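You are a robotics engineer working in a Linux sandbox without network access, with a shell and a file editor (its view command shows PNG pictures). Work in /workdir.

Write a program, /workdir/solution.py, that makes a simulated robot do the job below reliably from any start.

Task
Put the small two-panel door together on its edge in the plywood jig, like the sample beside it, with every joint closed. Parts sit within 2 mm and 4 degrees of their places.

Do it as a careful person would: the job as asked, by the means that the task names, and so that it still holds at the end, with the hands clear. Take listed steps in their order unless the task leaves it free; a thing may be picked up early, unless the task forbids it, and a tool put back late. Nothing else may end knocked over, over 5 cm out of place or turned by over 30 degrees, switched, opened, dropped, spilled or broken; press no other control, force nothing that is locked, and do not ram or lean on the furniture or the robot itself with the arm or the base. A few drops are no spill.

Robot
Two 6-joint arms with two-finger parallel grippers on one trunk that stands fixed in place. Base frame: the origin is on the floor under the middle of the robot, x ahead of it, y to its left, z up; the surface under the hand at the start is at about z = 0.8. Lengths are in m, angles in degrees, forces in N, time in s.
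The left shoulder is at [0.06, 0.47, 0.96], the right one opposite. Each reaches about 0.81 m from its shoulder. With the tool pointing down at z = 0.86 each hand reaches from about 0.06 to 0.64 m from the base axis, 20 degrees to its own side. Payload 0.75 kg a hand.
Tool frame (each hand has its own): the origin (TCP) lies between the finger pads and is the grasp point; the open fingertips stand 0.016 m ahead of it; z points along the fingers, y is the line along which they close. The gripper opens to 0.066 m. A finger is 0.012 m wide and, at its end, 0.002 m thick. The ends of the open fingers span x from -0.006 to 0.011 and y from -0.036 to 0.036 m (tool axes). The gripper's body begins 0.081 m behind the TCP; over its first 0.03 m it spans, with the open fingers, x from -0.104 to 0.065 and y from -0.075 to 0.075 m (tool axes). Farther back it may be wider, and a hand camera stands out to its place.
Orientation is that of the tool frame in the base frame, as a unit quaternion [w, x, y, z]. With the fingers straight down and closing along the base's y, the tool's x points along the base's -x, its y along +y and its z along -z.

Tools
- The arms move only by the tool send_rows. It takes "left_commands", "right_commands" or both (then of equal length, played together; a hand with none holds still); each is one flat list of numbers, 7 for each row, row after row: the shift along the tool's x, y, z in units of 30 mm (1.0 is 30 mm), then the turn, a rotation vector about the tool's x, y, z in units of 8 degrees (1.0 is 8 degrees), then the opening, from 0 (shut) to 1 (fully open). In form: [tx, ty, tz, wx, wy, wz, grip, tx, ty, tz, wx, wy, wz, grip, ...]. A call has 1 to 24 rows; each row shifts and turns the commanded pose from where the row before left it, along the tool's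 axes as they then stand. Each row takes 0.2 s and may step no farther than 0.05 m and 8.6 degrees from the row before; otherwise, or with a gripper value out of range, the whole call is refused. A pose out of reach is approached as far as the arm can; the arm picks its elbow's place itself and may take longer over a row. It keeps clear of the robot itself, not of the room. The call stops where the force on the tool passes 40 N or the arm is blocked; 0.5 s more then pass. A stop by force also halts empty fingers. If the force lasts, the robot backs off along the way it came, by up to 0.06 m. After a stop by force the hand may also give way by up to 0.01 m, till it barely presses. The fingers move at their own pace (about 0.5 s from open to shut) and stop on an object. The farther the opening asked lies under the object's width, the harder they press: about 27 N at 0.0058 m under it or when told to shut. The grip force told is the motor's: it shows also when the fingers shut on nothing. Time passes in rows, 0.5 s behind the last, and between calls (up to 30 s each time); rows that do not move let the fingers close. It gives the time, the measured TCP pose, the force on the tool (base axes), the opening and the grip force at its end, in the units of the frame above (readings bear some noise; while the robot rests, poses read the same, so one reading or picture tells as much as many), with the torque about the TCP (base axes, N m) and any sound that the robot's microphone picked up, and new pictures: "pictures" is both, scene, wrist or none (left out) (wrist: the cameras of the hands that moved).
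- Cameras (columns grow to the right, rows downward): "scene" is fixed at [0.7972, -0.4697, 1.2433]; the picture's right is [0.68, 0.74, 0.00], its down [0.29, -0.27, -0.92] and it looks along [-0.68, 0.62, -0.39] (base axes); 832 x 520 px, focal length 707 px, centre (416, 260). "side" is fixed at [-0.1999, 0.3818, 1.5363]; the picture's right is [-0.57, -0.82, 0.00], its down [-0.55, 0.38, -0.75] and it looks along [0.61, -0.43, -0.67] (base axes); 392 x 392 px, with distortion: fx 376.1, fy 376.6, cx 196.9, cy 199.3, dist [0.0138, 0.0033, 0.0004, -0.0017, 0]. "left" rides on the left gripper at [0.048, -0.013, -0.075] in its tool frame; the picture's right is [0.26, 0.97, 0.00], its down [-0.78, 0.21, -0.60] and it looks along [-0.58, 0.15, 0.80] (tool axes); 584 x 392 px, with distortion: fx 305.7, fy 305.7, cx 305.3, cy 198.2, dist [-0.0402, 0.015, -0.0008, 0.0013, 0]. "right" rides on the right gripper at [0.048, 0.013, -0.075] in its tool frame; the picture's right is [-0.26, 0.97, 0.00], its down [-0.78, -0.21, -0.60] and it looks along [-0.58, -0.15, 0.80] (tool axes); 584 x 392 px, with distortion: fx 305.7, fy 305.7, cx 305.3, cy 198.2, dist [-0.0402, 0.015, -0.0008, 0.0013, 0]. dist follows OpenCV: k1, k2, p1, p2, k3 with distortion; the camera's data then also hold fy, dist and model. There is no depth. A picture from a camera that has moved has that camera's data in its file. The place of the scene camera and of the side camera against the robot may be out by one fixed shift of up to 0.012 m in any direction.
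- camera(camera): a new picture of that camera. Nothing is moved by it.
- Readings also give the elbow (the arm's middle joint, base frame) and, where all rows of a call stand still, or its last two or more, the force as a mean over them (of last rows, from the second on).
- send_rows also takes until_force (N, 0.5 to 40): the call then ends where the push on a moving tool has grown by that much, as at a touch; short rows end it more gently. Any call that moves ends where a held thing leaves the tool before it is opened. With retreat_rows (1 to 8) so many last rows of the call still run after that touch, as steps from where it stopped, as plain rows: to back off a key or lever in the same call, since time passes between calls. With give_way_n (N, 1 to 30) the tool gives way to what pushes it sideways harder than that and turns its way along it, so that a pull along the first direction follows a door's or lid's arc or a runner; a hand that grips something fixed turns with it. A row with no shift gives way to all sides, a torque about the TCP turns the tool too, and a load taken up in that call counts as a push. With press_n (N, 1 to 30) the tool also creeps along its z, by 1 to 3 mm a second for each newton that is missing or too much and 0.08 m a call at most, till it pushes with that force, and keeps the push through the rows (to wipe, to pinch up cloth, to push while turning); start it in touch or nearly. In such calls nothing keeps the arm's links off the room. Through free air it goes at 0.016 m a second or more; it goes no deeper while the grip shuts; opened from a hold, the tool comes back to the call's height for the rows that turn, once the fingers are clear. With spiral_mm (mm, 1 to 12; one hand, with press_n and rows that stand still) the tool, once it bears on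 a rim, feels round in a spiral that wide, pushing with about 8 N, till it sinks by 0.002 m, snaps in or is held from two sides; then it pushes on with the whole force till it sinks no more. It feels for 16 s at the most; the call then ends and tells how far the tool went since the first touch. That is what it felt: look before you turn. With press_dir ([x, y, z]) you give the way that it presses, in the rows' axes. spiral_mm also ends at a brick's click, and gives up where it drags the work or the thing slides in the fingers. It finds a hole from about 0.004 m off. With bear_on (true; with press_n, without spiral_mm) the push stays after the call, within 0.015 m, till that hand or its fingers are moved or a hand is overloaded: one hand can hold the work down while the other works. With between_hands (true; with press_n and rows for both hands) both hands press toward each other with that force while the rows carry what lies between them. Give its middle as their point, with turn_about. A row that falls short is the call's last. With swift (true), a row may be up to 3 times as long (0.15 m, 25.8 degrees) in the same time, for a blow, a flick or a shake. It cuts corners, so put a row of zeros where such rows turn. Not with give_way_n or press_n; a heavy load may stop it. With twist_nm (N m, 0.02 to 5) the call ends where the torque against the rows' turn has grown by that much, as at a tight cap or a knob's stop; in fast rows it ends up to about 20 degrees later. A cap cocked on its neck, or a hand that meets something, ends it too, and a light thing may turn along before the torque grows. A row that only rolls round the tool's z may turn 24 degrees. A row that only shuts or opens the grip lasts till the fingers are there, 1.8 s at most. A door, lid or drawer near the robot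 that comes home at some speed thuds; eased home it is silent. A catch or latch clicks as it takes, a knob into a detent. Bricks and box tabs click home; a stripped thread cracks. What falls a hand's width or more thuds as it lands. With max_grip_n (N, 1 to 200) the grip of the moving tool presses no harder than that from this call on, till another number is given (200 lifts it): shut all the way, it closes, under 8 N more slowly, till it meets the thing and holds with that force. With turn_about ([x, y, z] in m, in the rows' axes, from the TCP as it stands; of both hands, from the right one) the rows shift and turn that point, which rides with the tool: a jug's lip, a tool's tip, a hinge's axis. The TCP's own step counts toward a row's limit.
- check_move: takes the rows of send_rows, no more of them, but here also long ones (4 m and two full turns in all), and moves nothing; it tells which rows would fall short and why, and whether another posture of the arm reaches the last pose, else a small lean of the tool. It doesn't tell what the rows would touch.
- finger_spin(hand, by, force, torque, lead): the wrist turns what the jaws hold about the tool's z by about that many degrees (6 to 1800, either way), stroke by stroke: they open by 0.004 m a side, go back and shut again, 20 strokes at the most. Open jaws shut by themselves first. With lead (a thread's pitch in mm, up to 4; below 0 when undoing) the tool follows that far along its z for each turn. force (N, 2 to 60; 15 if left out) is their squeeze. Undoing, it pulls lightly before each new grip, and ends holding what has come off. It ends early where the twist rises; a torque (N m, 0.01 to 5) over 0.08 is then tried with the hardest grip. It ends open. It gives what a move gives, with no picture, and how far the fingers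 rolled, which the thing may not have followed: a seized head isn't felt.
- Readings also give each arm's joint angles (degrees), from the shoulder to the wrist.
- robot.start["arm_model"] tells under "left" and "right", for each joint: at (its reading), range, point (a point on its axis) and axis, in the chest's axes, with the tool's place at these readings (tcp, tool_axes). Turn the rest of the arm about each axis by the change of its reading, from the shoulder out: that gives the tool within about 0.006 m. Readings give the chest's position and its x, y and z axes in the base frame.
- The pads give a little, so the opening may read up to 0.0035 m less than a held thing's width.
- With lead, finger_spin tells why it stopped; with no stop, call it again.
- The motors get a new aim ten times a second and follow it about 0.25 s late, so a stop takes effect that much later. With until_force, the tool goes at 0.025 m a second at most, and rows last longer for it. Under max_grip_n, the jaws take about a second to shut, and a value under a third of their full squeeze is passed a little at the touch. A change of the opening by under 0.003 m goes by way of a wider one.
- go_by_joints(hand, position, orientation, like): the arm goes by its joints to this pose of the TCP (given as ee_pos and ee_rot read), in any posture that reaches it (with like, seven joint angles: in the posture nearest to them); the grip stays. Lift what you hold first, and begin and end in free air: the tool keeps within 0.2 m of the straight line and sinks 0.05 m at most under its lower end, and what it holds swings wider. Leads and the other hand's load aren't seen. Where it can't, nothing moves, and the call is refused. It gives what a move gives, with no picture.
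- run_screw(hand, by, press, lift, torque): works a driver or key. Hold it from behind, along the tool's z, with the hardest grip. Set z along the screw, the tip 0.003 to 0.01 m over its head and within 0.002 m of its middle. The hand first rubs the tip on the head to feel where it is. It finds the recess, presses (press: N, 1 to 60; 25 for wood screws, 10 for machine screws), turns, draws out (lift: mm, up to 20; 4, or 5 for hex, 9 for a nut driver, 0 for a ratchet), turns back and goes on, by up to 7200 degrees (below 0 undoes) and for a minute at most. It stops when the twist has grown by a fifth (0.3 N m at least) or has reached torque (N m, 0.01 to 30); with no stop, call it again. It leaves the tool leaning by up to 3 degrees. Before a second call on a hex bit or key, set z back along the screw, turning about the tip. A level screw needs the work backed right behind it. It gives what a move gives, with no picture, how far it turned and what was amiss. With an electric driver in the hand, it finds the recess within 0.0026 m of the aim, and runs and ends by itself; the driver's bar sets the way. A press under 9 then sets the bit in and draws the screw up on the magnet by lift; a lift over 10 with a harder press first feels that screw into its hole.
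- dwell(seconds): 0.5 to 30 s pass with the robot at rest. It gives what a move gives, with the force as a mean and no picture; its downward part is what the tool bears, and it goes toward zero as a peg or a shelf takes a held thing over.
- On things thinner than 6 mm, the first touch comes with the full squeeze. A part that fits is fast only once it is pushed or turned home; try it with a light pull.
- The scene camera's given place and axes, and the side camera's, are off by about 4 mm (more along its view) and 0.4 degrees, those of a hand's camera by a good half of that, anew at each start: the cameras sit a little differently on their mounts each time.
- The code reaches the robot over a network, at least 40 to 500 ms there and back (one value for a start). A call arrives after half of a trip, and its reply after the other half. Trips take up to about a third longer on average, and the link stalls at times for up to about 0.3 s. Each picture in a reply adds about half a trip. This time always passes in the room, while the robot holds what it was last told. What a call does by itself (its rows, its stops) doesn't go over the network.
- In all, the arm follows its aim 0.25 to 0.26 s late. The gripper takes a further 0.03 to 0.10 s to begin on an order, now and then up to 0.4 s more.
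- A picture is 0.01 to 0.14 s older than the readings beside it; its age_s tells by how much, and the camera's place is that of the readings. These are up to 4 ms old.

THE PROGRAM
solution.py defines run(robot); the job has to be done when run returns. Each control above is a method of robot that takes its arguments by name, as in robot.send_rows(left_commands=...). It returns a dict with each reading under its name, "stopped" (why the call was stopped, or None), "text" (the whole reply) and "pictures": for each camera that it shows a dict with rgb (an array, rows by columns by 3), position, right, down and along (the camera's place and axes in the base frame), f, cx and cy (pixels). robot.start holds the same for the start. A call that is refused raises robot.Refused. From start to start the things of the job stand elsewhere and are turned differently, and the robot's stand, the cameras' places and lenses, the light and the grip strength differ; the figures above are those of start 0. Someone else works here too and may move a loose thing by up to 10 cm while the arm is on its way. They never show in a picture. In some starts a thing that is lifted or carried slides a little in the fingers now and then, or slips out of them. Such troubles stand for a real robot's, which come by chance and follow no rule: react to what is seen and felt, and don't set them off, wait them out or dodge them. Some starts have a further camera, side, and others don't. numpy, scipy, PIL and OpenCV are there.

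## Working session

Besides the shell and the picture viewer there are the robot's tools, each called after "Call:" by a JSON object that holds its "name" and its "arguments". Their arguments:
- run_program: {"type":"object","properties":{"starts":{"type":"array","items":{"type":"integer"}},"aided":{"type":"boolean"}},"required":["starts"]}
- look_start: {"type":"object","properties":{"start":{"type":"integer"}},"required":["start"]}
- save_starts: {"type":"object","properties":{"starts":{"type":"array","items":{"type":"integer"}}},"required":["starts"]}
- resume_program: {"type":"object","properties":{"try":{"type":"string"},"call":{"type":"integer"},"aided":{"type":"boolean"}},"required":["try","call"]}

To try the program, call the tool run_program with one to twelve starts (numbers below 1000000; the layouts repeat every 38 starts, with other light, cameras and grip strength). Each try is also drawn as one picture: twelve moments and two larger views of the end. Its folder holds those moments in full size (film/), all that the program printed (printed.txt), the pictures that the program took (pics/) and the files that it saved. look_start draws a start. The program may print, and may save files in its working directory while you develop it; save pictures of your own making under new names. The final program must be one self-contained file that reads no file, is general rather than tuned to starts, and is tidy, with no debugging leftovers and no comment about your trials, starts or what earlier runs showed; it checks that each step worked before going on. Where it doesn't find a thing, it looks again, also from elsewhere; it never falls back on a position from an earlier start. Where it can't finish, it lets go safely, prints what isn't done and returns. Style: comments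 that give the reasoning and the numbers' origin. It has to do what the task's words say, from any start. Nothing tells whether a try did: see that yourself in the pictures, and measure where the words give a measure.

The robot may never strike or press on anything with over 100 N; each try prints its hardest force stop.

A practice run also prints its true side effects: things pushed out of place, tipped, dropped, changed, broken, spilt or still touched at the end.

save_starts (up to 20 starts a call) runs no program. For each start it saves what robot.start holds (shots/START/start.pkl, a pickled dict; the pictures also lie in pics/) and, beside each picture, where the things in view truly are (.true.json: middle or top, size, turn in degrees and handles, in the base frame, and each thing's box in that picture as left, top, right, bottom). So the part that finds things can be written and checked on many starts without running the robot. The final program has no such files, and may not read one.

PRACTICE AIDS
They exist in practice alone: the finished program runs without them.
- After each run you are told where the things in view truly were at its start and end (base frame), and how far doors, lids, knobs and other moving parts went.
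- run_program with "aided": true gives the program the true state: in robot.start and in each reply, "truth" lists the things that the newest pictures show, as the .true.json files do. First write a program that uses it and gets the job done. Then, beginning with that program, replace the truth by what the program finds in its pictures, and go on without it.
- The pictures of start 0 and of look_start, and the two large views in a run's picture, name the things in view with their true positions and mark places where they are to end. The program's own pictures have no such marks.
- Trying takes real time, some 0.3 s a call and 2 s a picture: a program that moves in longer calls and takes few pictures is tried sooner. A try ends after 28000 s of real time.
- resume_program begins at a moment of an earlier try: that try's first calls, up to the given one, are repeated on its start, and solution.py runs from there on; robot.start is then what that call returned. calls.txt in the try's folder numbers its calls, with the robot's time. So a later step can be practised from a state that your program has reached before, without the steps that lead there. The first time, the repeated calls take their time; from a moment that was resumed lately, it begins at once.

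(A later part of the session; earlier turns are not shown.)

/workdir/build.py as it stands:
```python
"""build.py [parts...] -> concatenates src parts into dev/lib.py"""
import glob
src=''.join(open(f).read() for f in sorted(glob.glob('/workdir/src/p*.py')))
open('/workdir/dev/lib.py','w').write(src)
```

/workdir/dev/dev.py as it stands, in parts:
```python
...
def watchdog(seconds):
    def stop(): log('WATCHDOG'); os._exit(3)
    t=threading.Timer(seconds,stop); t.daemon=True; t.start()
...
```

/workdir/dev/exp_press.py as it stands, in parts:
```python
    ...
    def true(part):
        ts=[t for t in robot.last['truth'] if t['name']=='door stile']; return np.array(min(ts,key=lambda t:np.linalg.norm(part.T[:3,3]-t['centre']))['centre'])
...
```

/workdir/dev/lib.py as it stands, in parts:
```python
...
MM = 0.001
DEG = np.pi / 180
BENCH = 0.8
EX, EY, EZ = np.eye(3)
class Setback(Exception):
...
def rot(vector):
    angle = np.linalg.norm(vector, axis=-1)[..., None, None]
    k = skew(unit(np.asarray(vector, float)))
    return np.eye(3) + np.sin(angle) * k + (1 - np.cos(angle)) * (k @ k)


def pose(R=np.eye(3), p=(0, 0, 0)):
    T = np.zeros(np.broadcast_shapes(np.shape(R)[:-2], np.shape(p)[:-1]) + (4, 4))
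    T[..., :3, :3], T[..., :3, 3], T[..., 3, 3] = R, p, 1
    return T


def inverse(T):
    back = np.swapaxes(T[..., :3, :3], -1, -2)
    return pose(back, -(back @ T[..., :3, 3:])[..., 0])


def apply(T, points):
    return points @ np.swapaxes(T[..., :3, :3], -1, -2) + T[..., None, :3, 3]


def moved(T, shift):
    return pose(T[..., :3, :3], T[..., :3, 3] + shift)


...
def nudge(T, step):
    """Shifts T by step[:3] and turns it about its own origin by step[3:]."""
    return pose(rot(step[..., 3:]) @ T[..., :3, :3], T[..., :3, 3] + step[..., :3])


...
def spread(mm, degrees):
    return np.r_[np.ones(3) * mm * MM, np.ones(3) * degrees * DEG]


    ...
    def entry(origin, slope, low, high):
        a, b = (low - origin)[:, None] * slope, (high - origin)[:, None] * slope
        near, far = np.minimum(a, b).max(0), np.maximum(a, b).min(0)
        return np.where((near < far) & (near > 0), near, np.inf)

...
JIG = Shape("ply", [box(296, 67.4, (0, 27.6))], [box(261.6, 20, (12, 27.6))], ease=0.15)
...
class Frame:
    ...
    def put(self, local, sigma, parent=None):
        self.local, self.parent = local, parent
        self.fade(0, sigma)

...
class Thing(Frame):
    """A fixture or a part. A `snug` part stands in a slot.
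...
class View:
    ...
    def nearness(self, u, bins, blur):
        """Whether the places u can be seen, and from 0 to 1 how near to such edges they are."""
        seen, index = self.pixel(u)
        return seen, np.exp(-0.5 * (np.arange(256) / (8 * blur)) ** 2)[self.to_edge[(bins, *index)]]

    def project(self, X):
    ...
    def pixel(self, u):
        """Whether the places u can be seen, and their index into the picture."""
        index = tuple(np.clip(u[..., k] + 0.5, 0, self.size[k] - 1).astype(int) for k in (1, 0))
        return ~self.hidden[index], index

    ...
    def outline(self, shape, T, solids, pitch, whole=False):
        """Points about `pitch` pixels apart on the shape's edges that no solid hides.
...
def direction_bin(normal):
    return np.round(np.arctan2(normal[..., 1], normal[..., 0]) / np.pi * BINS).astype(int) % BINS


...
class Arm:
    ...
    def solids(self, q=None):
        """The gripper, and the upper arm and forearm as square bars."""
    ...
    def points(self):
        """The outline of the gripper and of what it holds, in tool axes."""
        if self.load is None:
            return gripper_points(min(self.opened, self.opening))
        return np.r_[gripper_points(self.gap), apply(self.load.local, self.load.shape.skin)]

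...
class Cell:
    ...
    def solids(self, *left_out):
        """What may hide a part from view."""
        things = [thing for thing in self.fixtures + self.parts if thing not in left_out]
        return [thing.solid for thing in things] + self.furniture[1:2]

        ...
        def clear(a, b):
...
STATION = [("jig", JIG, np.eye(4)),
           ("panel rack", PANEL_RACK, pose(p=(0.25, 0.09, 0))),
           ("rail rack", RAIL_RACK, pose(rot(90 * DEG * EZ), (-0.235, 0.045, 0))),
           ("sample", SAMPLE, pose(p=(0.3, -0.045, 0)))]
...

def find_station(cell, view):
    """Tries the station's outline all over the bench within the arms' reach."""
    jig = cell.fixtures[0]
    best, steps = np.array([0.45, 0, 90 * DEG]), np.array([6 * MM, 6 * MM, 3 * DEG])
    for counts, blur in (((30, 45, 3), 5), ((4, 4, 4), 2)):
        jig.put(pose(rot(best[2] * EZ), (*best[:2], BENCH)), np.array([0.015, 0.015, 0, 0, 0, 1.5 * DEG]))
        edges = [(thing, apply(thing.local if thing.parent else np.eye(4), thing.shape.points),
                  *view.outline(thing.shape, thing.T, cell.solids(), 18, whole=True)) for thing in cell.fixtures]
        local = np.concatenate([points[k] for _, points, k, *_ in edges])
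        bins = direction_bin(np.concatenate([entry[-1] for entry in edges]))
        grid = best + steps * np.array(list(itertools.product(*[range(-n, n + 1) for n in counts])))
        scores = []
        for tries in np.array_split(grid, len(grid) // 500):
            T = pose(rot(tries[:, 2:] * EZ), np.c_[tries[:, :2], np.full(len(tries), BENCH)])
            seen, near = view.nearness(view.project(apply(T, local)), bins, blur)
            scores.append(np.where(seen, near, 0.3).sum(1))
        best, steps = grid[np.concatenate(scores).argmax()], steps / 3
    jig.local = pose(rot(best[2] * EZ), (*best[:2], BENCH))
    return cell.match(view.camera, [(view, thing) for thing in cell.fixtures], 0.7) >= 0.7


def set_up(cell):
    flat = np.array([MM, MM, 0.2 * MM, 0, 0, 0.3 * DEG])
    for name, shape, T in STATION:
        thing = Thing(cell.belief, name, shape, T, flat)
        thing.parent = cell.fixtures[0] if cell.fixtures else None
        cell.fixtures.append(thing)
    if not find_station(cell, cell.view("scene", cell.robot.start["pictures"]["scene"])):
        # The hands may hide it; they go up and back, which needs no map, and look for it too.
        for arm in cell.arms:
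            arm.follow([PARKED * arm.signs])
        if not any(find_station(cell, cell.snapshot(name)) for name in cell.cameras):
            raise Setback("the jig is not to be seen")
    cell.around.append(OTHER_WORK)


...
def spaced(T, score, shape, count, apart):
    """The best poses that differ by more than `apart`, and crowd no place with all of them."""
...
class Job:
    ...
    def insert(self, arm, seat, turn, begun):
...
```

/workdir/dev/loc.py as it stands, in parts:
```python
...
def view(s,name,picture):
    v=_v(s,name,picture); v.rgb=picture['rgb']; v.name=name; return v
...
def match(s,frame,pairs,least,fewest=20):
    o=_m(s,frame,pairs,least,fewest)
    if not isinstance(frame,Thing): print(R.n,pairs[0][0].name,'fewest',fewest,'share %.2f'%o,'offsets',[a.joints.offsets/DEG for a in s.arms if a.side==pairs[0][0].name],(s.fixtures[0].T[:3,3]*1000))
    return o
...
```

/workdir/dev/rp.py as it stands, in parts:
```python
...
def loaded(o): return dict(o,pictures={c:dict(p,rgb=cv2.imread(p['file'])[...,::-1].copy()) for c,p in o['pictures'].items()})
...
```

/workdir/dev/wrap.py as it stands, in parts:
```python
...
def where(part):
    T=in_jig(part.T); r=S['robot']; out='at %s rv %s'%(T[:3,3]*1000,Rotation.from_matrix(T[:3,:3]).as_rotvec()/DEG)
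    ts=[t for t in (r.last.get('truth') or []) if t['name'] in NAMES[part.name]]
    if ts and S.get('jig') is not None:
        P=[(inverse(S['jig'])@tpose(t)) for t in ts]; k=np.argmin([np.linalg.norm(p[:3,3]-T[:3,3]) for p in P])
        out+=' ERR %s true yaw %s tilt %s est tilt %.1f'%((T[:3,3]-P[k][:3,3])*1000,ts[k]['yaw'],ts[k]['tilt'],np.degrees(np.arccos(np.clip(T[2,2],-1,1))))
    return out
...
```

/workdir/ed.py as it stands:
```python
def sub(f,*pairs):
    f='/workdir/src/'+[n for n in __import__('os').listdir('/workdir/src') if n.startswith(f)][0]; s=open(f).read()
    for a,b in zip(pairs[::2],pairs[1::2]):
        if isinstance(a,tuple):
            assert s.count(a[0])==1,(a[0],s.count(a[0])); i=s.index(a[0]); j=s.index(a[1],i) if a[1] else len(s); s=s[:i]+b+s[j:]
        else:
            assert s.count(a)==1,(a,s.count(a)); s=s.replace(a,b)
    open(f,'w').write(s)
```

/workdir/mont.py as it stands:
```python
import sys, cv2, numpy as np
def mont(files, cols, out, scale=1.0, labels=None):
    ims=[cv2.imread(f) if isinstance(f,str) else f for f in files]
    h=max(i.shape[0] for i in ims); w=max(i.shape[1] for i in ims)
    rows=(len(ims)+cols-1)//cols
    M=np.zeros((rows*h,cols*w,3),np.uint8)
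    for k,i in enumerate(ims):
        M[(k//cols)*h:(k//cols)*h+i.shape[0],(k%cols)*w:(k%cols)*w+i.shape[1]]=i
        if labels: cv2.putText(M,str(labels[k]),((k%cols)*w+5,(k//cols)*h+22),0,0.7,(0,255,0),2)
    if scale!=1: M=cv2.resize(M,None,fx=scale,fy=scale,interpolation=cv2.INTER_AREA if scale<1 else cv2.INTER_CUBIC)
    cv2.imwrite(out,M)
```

View /workdir/v/a.png

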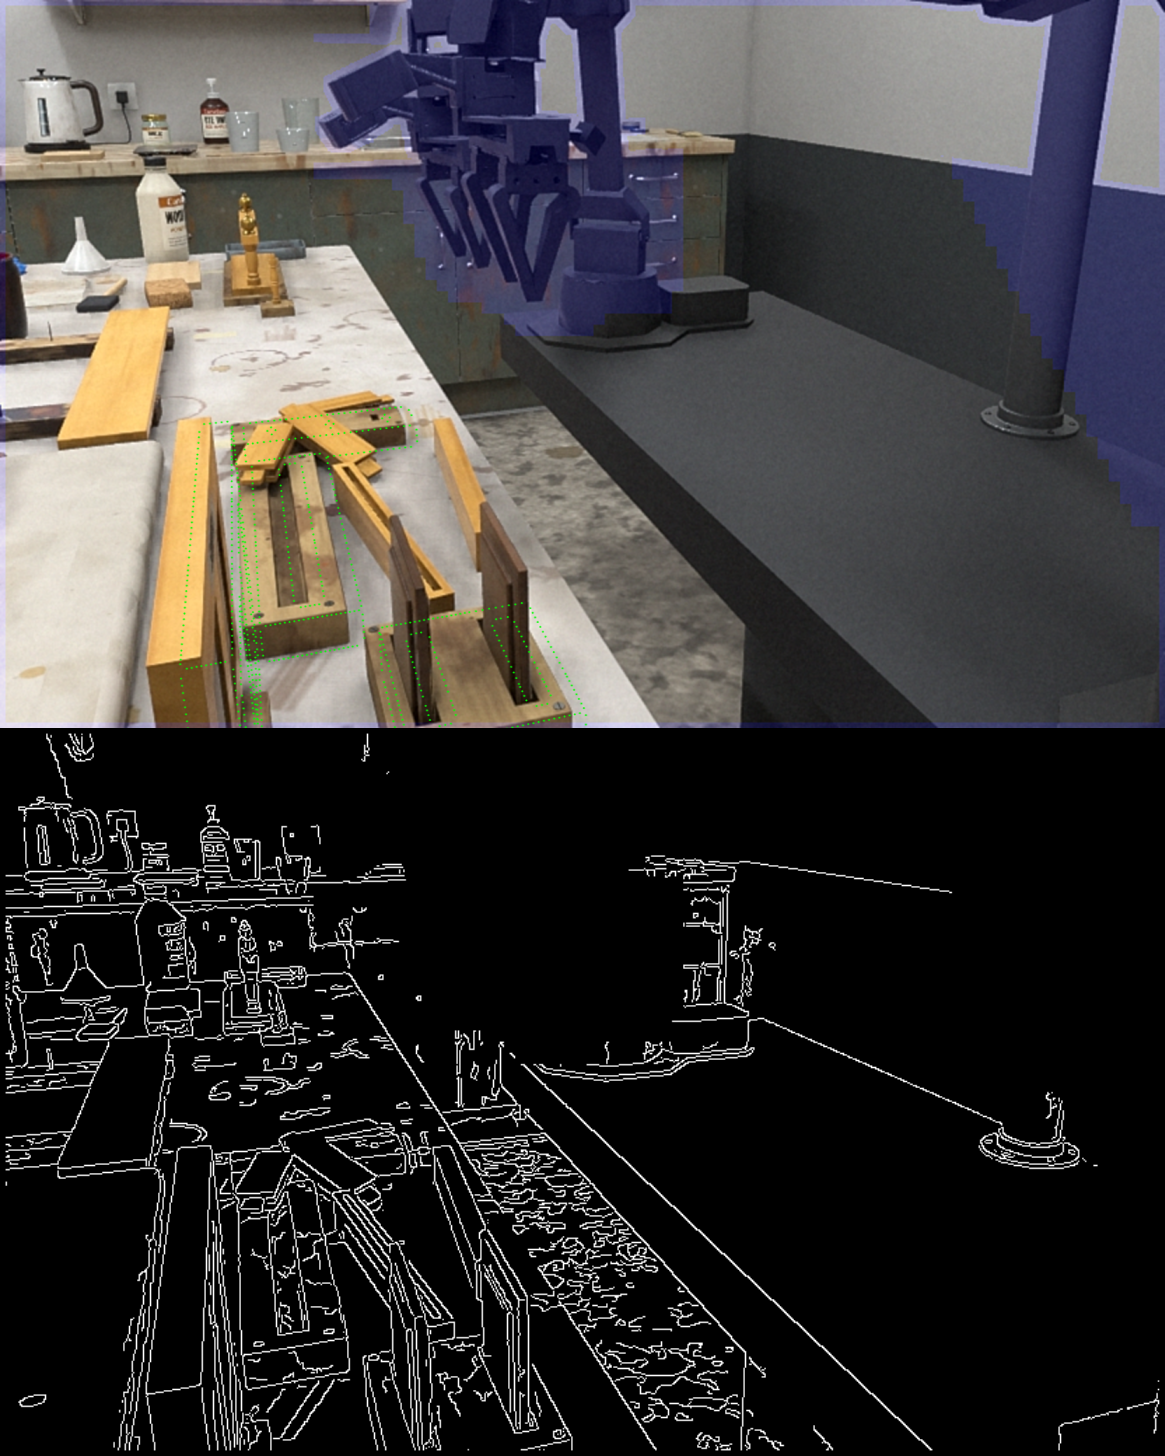

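Call:
{"name": "save_starts", "arguments": {"starts": [2000,2001,2002,2003,2004,2005,2006,2007,2008,2009,2010,2011,2012,2013,2014,2015,2016,2017,2018,2019]}}

```text
shots/2000: start.pkl, pics/000_scene.true.json, pics/000_right.true.json, pics/000_left.true.json, pics/000_side.true.json
shots/2001: start.pkl, pics/000_scene.true.json, pics/000_right.true.json, pics/000_left.true.json, pics/000_side.true.json
shots/2002: start.pkl, pics/000_scene.true.json, pics/000_right.true.json, pics/000_left.true.json, pics/000_side.true.json
shots/2003: start.pkl, pics/000_scene.true.json, pics/000_right.true.json, pics/000_left.true.json, pics/000_side.true.json
shots/2004: start.pkl, pics/000_scene.true.json, pics/000_right.true.json, pics/000_left.true.json, pics/000_side.true.json
shots/2005: start.pkl, pics/000_scene.true.json, pics/000_right.true.json, pics/000_left.true.json, pics/000_side.true.json
shots/2006: start.pkl, pics/000_scene.true.json, pics/000_right.true.json, pics/000_left.true.json, pics/000_side.true.json
shots/2007: start.pkl, pics/000_scene.true.json, pics/000_right.true.json, pics/000_left.true.json, pics/000_side.true.json
shots/2008: start.pkl, pics/000_scene.true.json, pics/000_right.true.json, pics/000_left.true.json, pics/000_side.true.json
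shots/2009: start.pkl, pics/000_scene.true.json, pics/000_right.true.json, pics/000_left.true.json, pics/000_side.true.json
shots/2010: start.pkl, pics/000_scene.true.json, pics/000_right.true.json, pics/000_left.true.json, pics/000_side.true.json
shots/2011: start.pkl, pics/000_scene.true.json, pics/000_right.true.json, pics/000_left.true.json, pics/000_side.true.json
shots/2012: start.pkl, pics/000_scene.true.json, pics/000_right.true.json, pics/000_left.true.json, pics/000_side.true.json
shots/2013: start.pkl, pics/000_scene.true.json, pics/000_right.true.json, pics/000_left.true.json, pics/000_side.true.json
shots/2014: start.pkl, pics/000_scene.true.json, pics/000_right.true.json, pics/000_left.true.json, pics/000_side.true.json
shots/2015: start.pkl, pics/000_scene.true.json, pics/000_right.true.json, pics/000_left.true.json, pics/000_side.true.json
shots/2016: start.pkl, pics/000_scene.true.json, pics/000_right.true.json, pics/000_left.true.json, pics/000_side.true.json
shots/2017: start.pkl, pics/000_scene.true.json, pics/000_right.true.json, pics/000_left.true.json, pics/000_side.true.json
shots/2018: start.pkl, pics/000_scene.true.json, pics/000_right.true.json, pics/000_left.true.json, pics/000_side.true.json
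shots/2019: start.pkl, pics/000_scene.true.json, pics/000_right.true.json, pics/000_left.true.json, pics/000_side.true.json
```

```bash
cd /workdir && ls shots | wc -l && df -h . | tail -1
```

```text
58
/dev/vda        252G   14G   69G  17% /
```

```bash
cd /workdir/dev && cat > st2.py <<'EOF'
"""st2.py part parts [only...]: find_station on all known first scene pictures"""
import os,glob,json; os.environ['OPENBLAS_NUM_THREADS']='1'
from dev import *
import rp
watchdog(1500)
def jig(n):
    for m in (n%38,):
        for f in glob.glob(f'/workdir/shots/{m}/pics/*.true.json'):
            d=json.load(open(f)); d=d if isinstance(d,list) else d.get('things',d)
            for t in d:
                if t['name']=='sample door': return np.array(t['centre'][:2])-(.045,.3)
S={}
for f in glob.glob('/workdir/runs/0*/rec.pkl'):
    if int(f.split('/')[-2][:3])>=17: S[int(f.split('/')[-2].split('start')[1])]=f
for f in glob.glob('/workdir/shots/*/start.pkl'): S[int(f.split('/')[-2])]=f
def load(n):
    f=S[n]; o=pickle.load(open(f,'rb'))
    if 'rec' in f:
        o=o[2]
        for c,p in o['pictures'].items(): p['file']=os.path.dirname(f)+'/pics/000_%s.png'%c
        o=rp.loaded(o)
    return o
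class R:
    def __init__(s,o): s.start=o
_f=lib.fit; LAST=[]
def fit(*a): o=_f(*a); LAST.append(o); return o
lib.fit=fit
if __name__=='__main__':
  for n in [int(a) for a in sys.argv[3:]] or sorted(S)[int(sys.argv[1])::int(sys.argv[2])]:
    try: r=R(load(n))
    except Exception as e: print(n,'unreadable',e); continue
    c=Cell(r); flat=np.array([MM,MM,.2*MM,0,0,.3*DEG]); t0=time.process_time(); LAST.clear()
    for name,shape,T in STATION:
        th=Thing(c.belief,name,shape,T,flat); th.parent=c.fixtures[0] if c.fixtures else None; c.fixtures.append(th)
    v=c.view('scene',r.start['pictures']['scene']); cam=v.T[:3,3]; ok=find_station(c,v)
    print(n,n%38,'cam',cam,bool(ok),' '.join('%.2f/%d'%x for x in LAST),'err',((c.fixtures[0].T[:2,3]-jig(n))*1000).round(),'%.1fs'%(time.process_time()-t0),flush=True)
EOF
(timeout 570 python st2.py 0 2 > /tmp/s1.txt 2>&1 & timeout 570 python st2.py 1 2 > /tmp/s2.txt 2>&1; wait); cat /tmp/s1.txt /tmp/s2.txt > /tmp/old_station.txt; wc -l /tmp/old_station.txt; sed 's/.*\(True\|False\) \([0-9.]*\)\/.*/\2 &/' /tmp/old_station.txt | sort -n | head -24; sort -k2,2n /tmp/old_station.txt | head -24
```

```text
149 /tmp/old_station.txt
0.25 226 36 cam [0.52 0.74 1.19] False 0.25/381 err [-160. -190.] 0.7s
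0.77 243 15 cam [-0.35  0.52  1.27] True 0.77/572 err [ 2. -2.] 0.7s
0.77 38 0 cam [0.07 0.83 1.19] True 0.77/725 err [ 7. -5.] 0.7s
0.82 2014 0 cam [-0.62  0.66  1.37] True 0.82/374 err [  6. -10.] 0.6s
0.82 73 35 cam [0.43 0.71 1.31] True 0.82/433 err [ 4. -4.] 0.7s
0.83 259 31 cam [0.01 0.78 1.28] True 0.83/683 err [1. 1.] 0.7s
0.85 2012 36 cam [ 0.63 -0.83  1.12] True 0.85/354 err [-3.  5.] 0.5s
0.86 216 26 cam [ 1.03 -0.47  1.28] True 0.86/641 err [3. 4.] 0.6s
0.86 27 27 cam [0.48 0.69 1.3 ] True 0.86/439 err [-10.   3.] 0.7s
0.86 36 36 cam [ 1.19 -0.78  1.37] True 0.86/490 err [-2.  1.] 0.5s
0.86 48 10 cam [0.39 0.74 1.27] True 0.86/560 err [4. 3.] 0.6s
0.86 68 30 cam [ 0.97 -0.26  1.24] True 0.86/702 err [-14.   5.] 0.8s
0.87 1003 15 cam [ 1.18 -0.68  1.31] True 0.87/467 err [-3. -2.] 0.5s
0.87 13 13 cam [ 0.54 -0.85  1.11] True 0.87/355 err [-6.  3.] 0.5s
0.87 2019 5 cam [ 0.41 -0.87  1.12] True 0.87/262 err [-1. 15.] 0.4s
0.87 26 26 cam [ 1.34 -0.5   1.46] True 0.87/475 err [-5. -6.] 0.5s
0.87 56 18 cam [ 0.58 -1.3   1.2 ] True 0.87/209 err [-5. 13.] 0.3s
0.87 60 22 cam [ 1.21 -0.76  1.48] True 0.87/472 err [-2.  5.] 0.4s
0.87 66 28 cam [0.6  0.77 1.25] True 0.87/490 err [-1. -4.] 0.5s
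0.88 0 0 cam [ 0.8  -0.47  1.24] True 0.88/707 err [-5. -4.] 0.7s
0.88 1 1 cam [ 0.99 -0.65  1.18] True 0.88/643 err [-11.   4.] 0.6s
0.88 1104 2 cam [ 0.89 -0.73  1.18] True 0.88/609 err [ 4. -1.] 0.6s
0.88 1108 6 cam [ 0.75 -0.79  1.14] True 0.88/502 err [-9.  2.] 0.5s
0.88 16 16 cam [ 1.08 -0.85  1.43] True 0.88/480 err [-0.  2.] 0.5s
0 0 cam [ 0.8  -0.47  1.24] True 0.88/707 err [-5. -4.] 0.7s
1102 0 cam [ 0.81 -0.46  1.23] True 0.89/733 err [-11.  -3.] 0.7s
2014 0 cam [-0.62  0.66  1.37] True 0.82/374 err [  6. -10.] 0.6s
228 0 cam [ 0.68 -0.57  1.21] True 0.88/626 err [-10.  -5.] 0.7s
38 0 cam [0.07 0.83 1.19] True 0.77/725 err [ 7. -5.] 0.7s
1 1 cam [ 0.99 -0.65  1.18] True 0.88/643 err [-11.   4.] 0.6s
2015 1 cam [ 1.27 -0.84  1.29] True 0.89/450 err [-1. 10.] 0.5s
229 1 cam [ 0.68 -0.91  1.17] True 0.89/413 err [1. 4.] 0.5s
39 1 cam [ 0.95 -0.67  1.27] True 0.91/628 err [-8. -0.] 0.6s
77 1 cam [ 1.03 -1.02  1.44] True 0.90/416 err [ 4. -2.] 0.5s
1104 2 cam [ 0.89 -0.73  1.18] True 0.88/609 err [ 4. -1.] 0.6s
2 2 cam [ 0.59 -0.94  1.17] True 0.92/363 err [-4. 12.] 0.5s
2016 2 cam [ 1.05 -0.43  1.22] True 0.89/644 err [ 4. -4.] 0.7s
230 2 cam [0.35 0.7  1.14] True 0.90/619 err [  3. -12.] 0.9s
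40 2 cam [0.4  0.66 1.26] True 0.90/522 err [5. 0.] 0.8s
78 2 cam [ 0.6  -0.93  1.21] True 0.90/373 err [3. 3.] 0.4s
2017 3 cam [ 0.74 -0.77  1.28] True 0.94/518 err [-16.   6.] 0.5s
231 3 cam [ 0.79 -0.73  1.29] True 0.92/549 err [ 1. -3.] 0.5s
3 3 cam [-0.1  -1.25  1.2 ] True 0.91/306 err [-2.  8.] 0.4s
41 3 cam [ 1.02 -0.4   1.29] True 0.93/631 err [2. 3.] 0.7s
79 3 cam [ 1.17 -0.76  1.47] True 0.89/471 err [ -5. -10.] 0.5s
1106 4 cam [ 0.99 -0.47  1.27] True 0.92/718 err [-1.  0.] 0.7s
2018 4 cam [ 0.66 -0.8   1.26] True 0.93/556 err [-8.  2.] 0.6s
232 4 cam [ 0.78 -1.13  1.32] True 0.89/386 err [7. 2.] 0.5s
```

```bash
cd /workdir/dev && cat > st3.py <<'EOF'
from st2 import *
for n in sorted(S)[int(sys.argv[1])::int(sys.argv[2])]:
    r=R(load(n)); cell=Cell(r); flat=np.array([MM,MM,.2*MM,0,0,.3*DEG])
    for name,shape,T in STATION:
        th=Thing(cell.belief,name,shape,T,flat); th.parent=cell.fixtures[0] if cell.fixtures else None; cell.fixtures.append(th)
    view=cell.view('scene',r.start['pictures']['scene']); J=cell.fixtures[0]
    best, steps = np.array([0.45, 0, 90 * DEG]), np.array([6 * MM, 6 * MM, 3 * DEG]); counts,blur=(30,45,3),5
    J.put(pose(rot(best[2] * EZ), (*best[:2], BENCH)), np.array([0.015, 0.015, 0, 0, 0, 1.5 * DEG]))
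    edges = [(thing, apply(thing.local if thing.parent else np.eye(4), thing.shape.points), *view.outline(thing.shape, thing.T, cell.solids(), 18, whole=True)) for thing in cell.fixtures]
    local = np.concatenate([points[k] for _, points, k, *_ in edges]); bins = direction_bin(np.concatenate([entry[-1] for entry in edges]))
    grid = best + steps * np.array(list(itertools.product(*[range(-n, n + 1) for n in counts])))
    wood=cv2.dilate(np.uint8(view.warmth>.3),np.ones((15,15))); sc=[]
    chance=np.stack([cv2.blur(np.float32(np.exp(-.5*(e/(8.*blur))**2)),(61,61)) for e in view.to_edge])
    for tries in np.array_split(grid, len(grid) // 500):
        T = pose(rot(tries[:, 2:] * EZ), np.c_[tries[:, :2], np.full(len(tries), BENCH)]); u=view.project(apply(T, local))
        seen, near = view.nearness(u, bins, blur); ix=view.pixel(u)[1]
        sc.append(np.stack([np.where(seen, near, 0.3).mean(1),np.where(seen, near*wood[ix], 0.3).mean(1),np.where(seen,near-chance[(bins,*ix)],0).mean(1),np.where(seen,near*wood[ix]-.7*chance[(bins,*ix)],0).mean(1)],1))
    sc=np.concatenate(sc); d=np.linalg.norm(grid[:,:2]-jig(n),axis=1); ok=(d<.028)&(np.abs(grid[:,2]-90*DEG)<3.5*DEG)
    print(n,*['%.3f'%x for x in sc[ok].max(0)-sc[d>.04].max(0)],flush=True)
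EOF
(timeout 570 python st3.py 0 2 > /tmp/s1.txt 2>&1 & timeout 570 python st3.py 1 2 > /tmp/s2.txt 2>&1; wait); python - <<'EOF'
import numpy as np
a=np.r_[np.loadtxt('/tmp/s1.txt'),np.loadtxt('/tmp/s2.txt')]
for k in range(1,5):
    o=np.argsort(a[:,k])[:7]; print(k,'median',np.median(a[:,k]),[(int(a[i,0]),float(a[i,k])) for i in o])
EOF
```

```text
1 median 0.127 [(230, -0.103), (2019, -0.094), (226, -0.053), (1113, -0.005), (56, -0.004), (2014, 0.0), (1008, 0.012)]
2 median 0.135 [(230, -0.113), (2019, -0.094), (56, -0.004), (2014, 0.0), (1113, 0.002), (226, 0.009), (1008, 0.012)]
3 median 0.115 [(230, -0.092), (2019, -0.088), (226, -0.015), (1113, -0.013), (2014, -0.006), (56, -0.001), (1108, 0.014)]
4 median 0.131 [(230, -0.116), (2019, -0.093), (2014, -0.005), (56, -0.002), (1113, -0.002), (73, 0.009), (226, 0.014)]
```

```bash
cd /workdir/dev && grep -E "^(230|2019|56|1113|2014) " /tmp/old_station.txt; sed -e 's/^for n in sorted.*/for n in (230,2019,56,1113,2014,226):/' -e 's/^    print(n,\*.*/    print(n,jig(n),len(local),[(((grid[k,:2]-jig(n))*1000).round().tolist(),round(grid[k,2]\/DEG),round(sc[k,0],2)) for k in np.argsort(-sc[:,0])[:4]],sc[ok,0].max())/' st3.py > st4.py && python st4.py
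```

```text
56 18 cam [ 0.58 -1.3   1.2 ] True 0.87/209 err [-5. 13.] 0.3s
230 2 cam [0.35 0.7  1.14] True 0.90/619 err [  3. -12.] 0.9s
2019 5 cam [ 0.41 -0.87  1.12] True 0.87/262 err [-1. 15.] 0.4s
1113 11 cam [ 1.01 -0.46  1.19] True 0.90/670 err [-7.  2.] 0.7s
2014 0 cam [-0.62  0.66  1.37] True 0.82/374 err [  6. -10.] 0.6s
230 [ 0.4  -0.13] 323 [([8.0, -50.0], 90, np.float64(0.75)), ([8.0, -44.0], 90, np.float64(0.74)), ([8.0, -56.0], 90, np.float64(0.73)), ([8.0, -38.0], 90, np.float64(0.7))] 0.6462611554862918
2019 [0.4  0.02] 132 [([-4.0, 40.0], 90, np.float64(0.86)), ([2.0, 40.0], 90, np.float64(0.86)), ([2.0, 46.0], 90, np.float64(0.86)), ([-4.0, 46.0], 90, np.float64(0.85))] 0.770751806996399
56 [ 0.4  -0.03] 110 [([-10.0, 36.0], 90, np.float64(0.93)), ([-10.0, 30.0], 90, np.float64(0.93)), ([-10.0, 42.0], 90, np.float64(0.92)), ([-10.0, 24.0], 90, np.float64(0.92))] 0.9187424227998148
1113 [0.5  0.07] 212 [([-26.0, 14.0], 90, np.float64(0.8)), ([-26.0, 32.0], 90, np.float64(0.78)), ([-20.0, 14.0], 90, np.float64(0.78)), ([-20.0, 20.0], 90, np.float64(0.77))] 0.7752825679360621
2014 [0.45 0.07] 163 [([24.0, -16.0], 90, np.float64(0.74)), ([30.0, -22.0], 90, np.float64(0.73)), ([30.0, -16.0], 90, np.float64(0.73)), ([18.0, -16.0], 90, np.float64(0.73))] 0.7288293624835418
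226 [ 0.5  -0.03] 217 [([-152.0, -186.0], 84, np.float64(0.62)), ([-26.0, -156.0], 87, np.float64(0.61)), ([-26.0, -150.0], 87, np.float64(0.61)), ([-14.0, -156.0], 90, np.float64(0.61))] 0.5645490417671992
```

```bash
cd /workdir && cat > /tmp/e3.py <<'EOF'
import sys; sys.path.insert(0,'/workdir')
from ed import sub
sub('p6',
('def find_station(cell, view):','def set_up'),
'''def station_scores(cell, view, counts, sizes, blur):
    """Poses on a grid round the jig's, and how well the station's outline fits the view at each.

    Only edges at wood count, as those of a mottled floor fit anything.
    """
    jig, wood = cell.fixtures[0], cv2.dilate(np.uint8(view.warmth > 0.3), np.ones((15, 15)))
    edges = [view.outline(thing.shape, thing.T, cell.solids(), 18, whole=True) for thing in cell.fixtures]
    _, X, _, normals = map(np.concatenate, zip(*edges))
    poses = nudge(jig.T, np.array(list(itertools.product(*[range(-n, n + 1) for n in counts]))) * sizes)
    scores = []
    for T in np.array_split(poses @ inverse(jig.T), len(poses) // 500):
        u = view.project(apply(T, X))
        seen, near = view.nearness(u, direction_bin(normals), blur)
        scores.append(np.where(seen, near * wood[view.pixel(u)[1]], 0.3).mean(1))
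    return poses, np.concatenate(scores)


def find_station(cell, view):
    """Searches the bench within the arms' reach. The camera's given height may be a centimetre out."""
    jig = cell.fixtures[0]
    jig.local = pose(rot(90 * DEG * EZ), (0.45, 0, BENCH))
    coarse, scores = station_scores(cell, view, (30, 45, 1, 0, 0, 3), spread(6, 3) * [1, 1, 1.5, 0, 0, 1], 5)
    for k in spaced(coarse, scores, JIG, 6, 30 * MM):
        jig.local = coarse[k]
        fine, scores = station_scores(cell, view, (4, 4, 2, 0, 0, 3), spread(2, 1), 2)
        best = fine[scores.argmax()]
        jig.put(moved(best, (BENCH - best[2, 3]) * EZ), np.array([0.03, 0.03, 0, 0, 0, 1.5 * DEG]))
        # A right fit finds three quarters of the edges or more, a wrong one about a third.
        if cell.match(view.camera, [(view, thing) for thing in cell.fixtures], 0.6, 50) >= 0.6:
            return True
    return False


''')
EOF
python /tmp/e3.py && python build.py && cd dev && (timeout 570 python st2.py 0 2 > /tmp/s1.txt 2>&1 & timeout 570 python st2.py 1 2 > /tmp/s2.txt 2>&1; wait); cat /tmp/s1.txt /tmp/s2.txt > /tmp/new_station.txt; wc -l /tmp/new_station.txt; sed 's/.*\(True\|False\) \([0-9.]*\)\/.*/\2 &/' /tmp/new_station.txt | sort -n | head -12;  grep -E "^(230|2019|56|1113|2014|226) " /tmp/new_station.txt; grep -c True /tmp/new_station.txt; sed 's/.*err \[\(.*\)\].*/\1/' /tmp/new_station.txt | python -c "
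import sys,numpy as np
a=np.array([[float(x) for x in l.split()] for l in sys.stdin]); print(a.mean(0),a.std(0),np.abs(a).max(0))"
```

```text
149 /tmp/new_station.txt
0.38 226 36 cam [0.52 0.74 1.19] False 0.38/416 0.38/390 0.34/372 0.32/465 0.47/542 0.37/396 err [14. 16.] 2.0s
0.77 38 0 cam [0.07 0.83 1.19] True 0.77/724 err [ 5. -3.] 1.9s
0.78 243 15 cam [-0.35  0.52  1.27] True 0.78/577 err [ 2. -2.] 1.7s
0.82 2014 0 cam [-0.62  0.66  1.37] True 0.82/373 err [ 0. -6.] 1.3s
0.82 73 35 cam [0.43 0.71 1.31] True 0.82/432 err [ 4. -2.] 2.1s
0.84 259 31 cam [0.01 0.78 1.28] True 0.84/683 err [-1.  3.] 1.8s
0.86 2012 36 cam [ 0.63 -0.83  1.12] True 0.86/357 err [-2.  0.] 1.3s
0.86 216 26 cam [ 1.03 -0.47  1.28] True 0.86/641 err [5. 1.] 1.8s
0.86 27 27 cam [0.48 0.69 1.3 ] True 0.86/439 err [-10.   3.] 1.7s
0.86 36 36 cam [ 1.19 -0.78  1.37] True 0.86/489 err [-4.  1.] 1.3s
0.86 48 10 cam [0.39 0.74 1.27] True 0.86/560 err [3. 4.] 2.0s
0.87 1003 15 cam [ 1.18 -0.68  1.31] True 0.87/468 err [-2. -6.] 1.4s
56 18 cam [ 0.58 -1.3   1.2 ] True 0.88/212 err [-4.  7.] 1.1s
226 36 cam [0.52 0.74 1.19] False 0.38/416 0.38/390 0.34/372 0.32/465 0.47/542 0.37/396 err [14. 16.] 2.0s
230 2 cam [0.35 0.7  1.14] True 0.90/619 err [ 1. -5.] 2.6s
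2019 5 cam [ 0.41 -0.87  1.12] True 0.87/262 err [-0.  9.] 1.1s
1113 11 cam [ 1.01 -0.46  1.19] True 0.90/670 err [-1.  1.] 1.9s
2014 0 cam [-0.62  0.66  1.37] True 0.82/373 err [ 0. -6.] 1.3s
148
[-0.01342282  0.58389262] [5.75330261 5.69363317] [15. 16.]
```

```bash
cd /workdir; ls; wc -l src/*.py; cat src/p6*.py
```

```text
__pycache__
build.py
crop.py
dev
dev_solution.py
ed.py
finalize.py
lg.sh
mont.py
pics
runs
shots
solution.py
solution_fallback1.py
solution_fallback2.py
src
src_bak_0300
src_bak_0440
src_bak_0515
src_bak_0640
src_bak_0810
src_bak_0935
start0
v
   253 src/p1_geometry.py
    90 src/p2_body.py
   349 src/p3_belief.py
   200 src/p4_arm.py
   248 src/p5_cell.py
   118 src/p6_survey.py
   186 src/p7_detect.py
   224 src/p8_grasp.py
   328 src/p9_hands.py
   384 src/pa_job.py
  2380 total


# --------------------------------------------------------------------------------------
# Finding the fixtures, and looking the bench over
# --------------------------------------------------------------------------------------

# The work station in the jig's axes (x along the jig, to the robot's left; y towards the
# robot). The racks and the sample are fixed to it; where it stands is found at every start.
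STATION = [("jig", JIG, np.eye(4)),
           ("panel rack", PANEL_RACK, pose(p=(0.25, 0.09, 0))),
           ("rail rack", RAIL_RACK, pose(rot(90 * DEG * EZ), (-0.235, 0.045, 0))),
           ("sample", SAMPLE, pose(p=(0.3, -0.045, 0)))]
# Other work lies round it: a wrapped board, a slat, and drawers and frames behind them.
OTHER_WORK = np.array([box((-231, 415), (-600, -102), (0, 31)), box((-785, -245), (-200, -120), (0, 34)),
                       box(2000, (-600, -235), (0, 150))])
# No loose part stands higher than a rail on end.
LOOSE_ROOM = np.array([box((-700, 450), (-250, 400), (-300, 140))])


def station_scores(cell, view, counts, sizes, blur):
    """Poses on a grid round the jig's, and how well the station's outline fits the view at each.

    Only edges at wood count, as those of a mottled floor fit anything.
    """
    jig, wood = cell.fixtures[0], cv2.dilate(np.uint8(view.warmth > 0.3), np.ones((15, 15)))
    edges = [view.outline(thing.shape, thing.T, cell.solids(), 18, whole=True) for thing in cell.fixtures]
    _, X, _, normals = map(np.concatenate, zip(*edges))
    poses = nudge(jig.T, np.array(list(itertools.product(*[range(-n, n + 1) for n in counts]))) * sizes)
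    scores = []
    for T in np.array_split(poses @ inverse(jig.T), len(poses) // 500):
        u = view.project(apply(T, X))
        seen, near = view.nearness(u, direction_bin(normals), blur)
        scores.append(np.where(seen, near * wood[view.pixel(u)[1]], 0.3).mean(1))
    return poses, np.concatenate(scores)


def find_station(cell, view):
    """Searches the bench within the arms' reach. The camera's given height may be a centimetre out."""
    jig = cell.fixtures[0]
    jig.local = pose(rot(90 * DEG * EZ), (0.45, 0, BENCH))
    coarse, scores = station_scores(cell, view, (30, 45, 1, 0, 0, 3), spread(6, 3) * [1, 1, 1.5, 0, 0, 1], 5)
    for k in spaced(coarse, scores, JIG, 6, 30 * MM):
        jig.local = coarse[k]
        fine, scores = station_scores(cell, view, (4, 4, 2, 0, 0, 3), spread(2, 1), 2)
        best = fine[scores.argmax()]
        jig.put(moved(best, (BENCH - best[2, 3]) * EZ), np.array([0.03, 0.03, 0, 0, 0, 1.5 * DEG]))
        # A right fit finds three quarters of the edges or more, a wrong one about a third.
        if cell.match(view.camera, [(view, thing) for thing in cell.fixtures], 0.6, 50) >= 0.6:
            return True
    return False


def set_up(cell):
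    flat = np.array([MM, MM, 0.2 * MM, 0, 0, 0.3 * DEG])
    for name, shape, T in STATION:
        thing = Thing(cell.belief, name, shape, T, flat)
        thing.parent = cell.fixtures[0] if cell.fixtures else None
        cell.fixtures.append(thing)
    if not find_station(cell, cell.view("scene", cell.robot.start["pictures"]["scene"])):
        # The hands may hide it; they go up and back, which needs no map, and look for it too.
        for arm in cell.arms:
            arm.follow([PARKED * arm.signs])
        if not any(find_station(cell, cell.snapshot(name)) for name in cell.cameras):
            raise Setback("the jig is not to be seen")
    cell.around.append(OTHER_WORK)


def survey(cell, plan):
    """Takes a picture for each (arm, target) from a new direction, and one of the whole scene.

    Each picture keeps a frame of its own for its camera, which later fits go on refining.
    """
    for arm in cell.arms:
        cell.park(arm)
    views, earlier = [], {arm: [arm.q] for arm in cell.arms}
    with cell.keeping_off(LOOSE_ROOM):
        for arm, target in plan:
            cell.park(arm.mate)
            Q = cell.viewpoints(arm, target, 0.26, 0.36, 30 * MM)
            if not len(Q):
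                continue
            toward = unit(target - (arm.pose_at(Q) @ arm.camera.local)[:, :3, 3])
            others = unit(target - np.array([view.T[:3, 3] for view in views] + [cell.scene.T[:3, 3]]))
            # New directions tell shapes apart, and new postures the joints' offsets.
            worth = np.arccos((toward @ others.T).max(1)).clip(0, 0.6) - 0.5 * toward[:, 2] \
                + 0.25 * np.linalg.norm(Q[:, None] - earlier[arm], axis=-1).min(1).clip(0, 1.3) \
                - 0.08 * np.abs(Q - arm.q).max(1)
            view, = cell.views(cell.travel(arm, Q[worth.argmax()], pictures="wrist"), 0.55)
            earlier[arm].append(arm.q)
            view.camera = cell.keep(view.camera)
            views.append(view)
        cell.park(arm)
    return views + [cell.snapshot("scene")]


def targets(cell, left, right):
    """A survey's plan from places for each hand, in the jig's axes and in millimetres."""
    return [(arm, apply(cell.fixtures[0].T, np.array([place]) * MM)[0])
            for arm, places in zip(cell.arms, (left, right)) for place in places]


def whole_bench(cell):
    """All the places where parts usually lie, each hand from the jig on; then far-off known parts."""
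    plan = targets(cell, [(60, 20, 20), (130, 70, 20), (100, 0, 20), (0, 90, 20)],
                   [(-60, 40, 20), (-20, 80, 20), (-190, 70, 20), (-280, 80, 20), (-300, 40, 20)])
    far = [part.T[:3, 3] for part in cell.parts
           if min(np.linalg.norm(part.T[:3, 3] - target) for _, target in plan) > 0.15]
    return plan + [(cell.left if target[1] > 0 else cell.right, target) for target in far[:3]]


def outskirts(cell):
    """Where a part may have been moved or fallen to: all round the usual places."""
    return targets(cell, [(260, 150, 20), (80, 190, 20), (130, -70, 20), (-20, -70, 20)],
                   [(-130, -70, 20), (-120, 190, 20), (-330, 170, 20), (-420, 30, 20)])


def round_the_door(cell):
    return targets(cell, [(50, 0, 110)], [(-50, 0, 110)])
```

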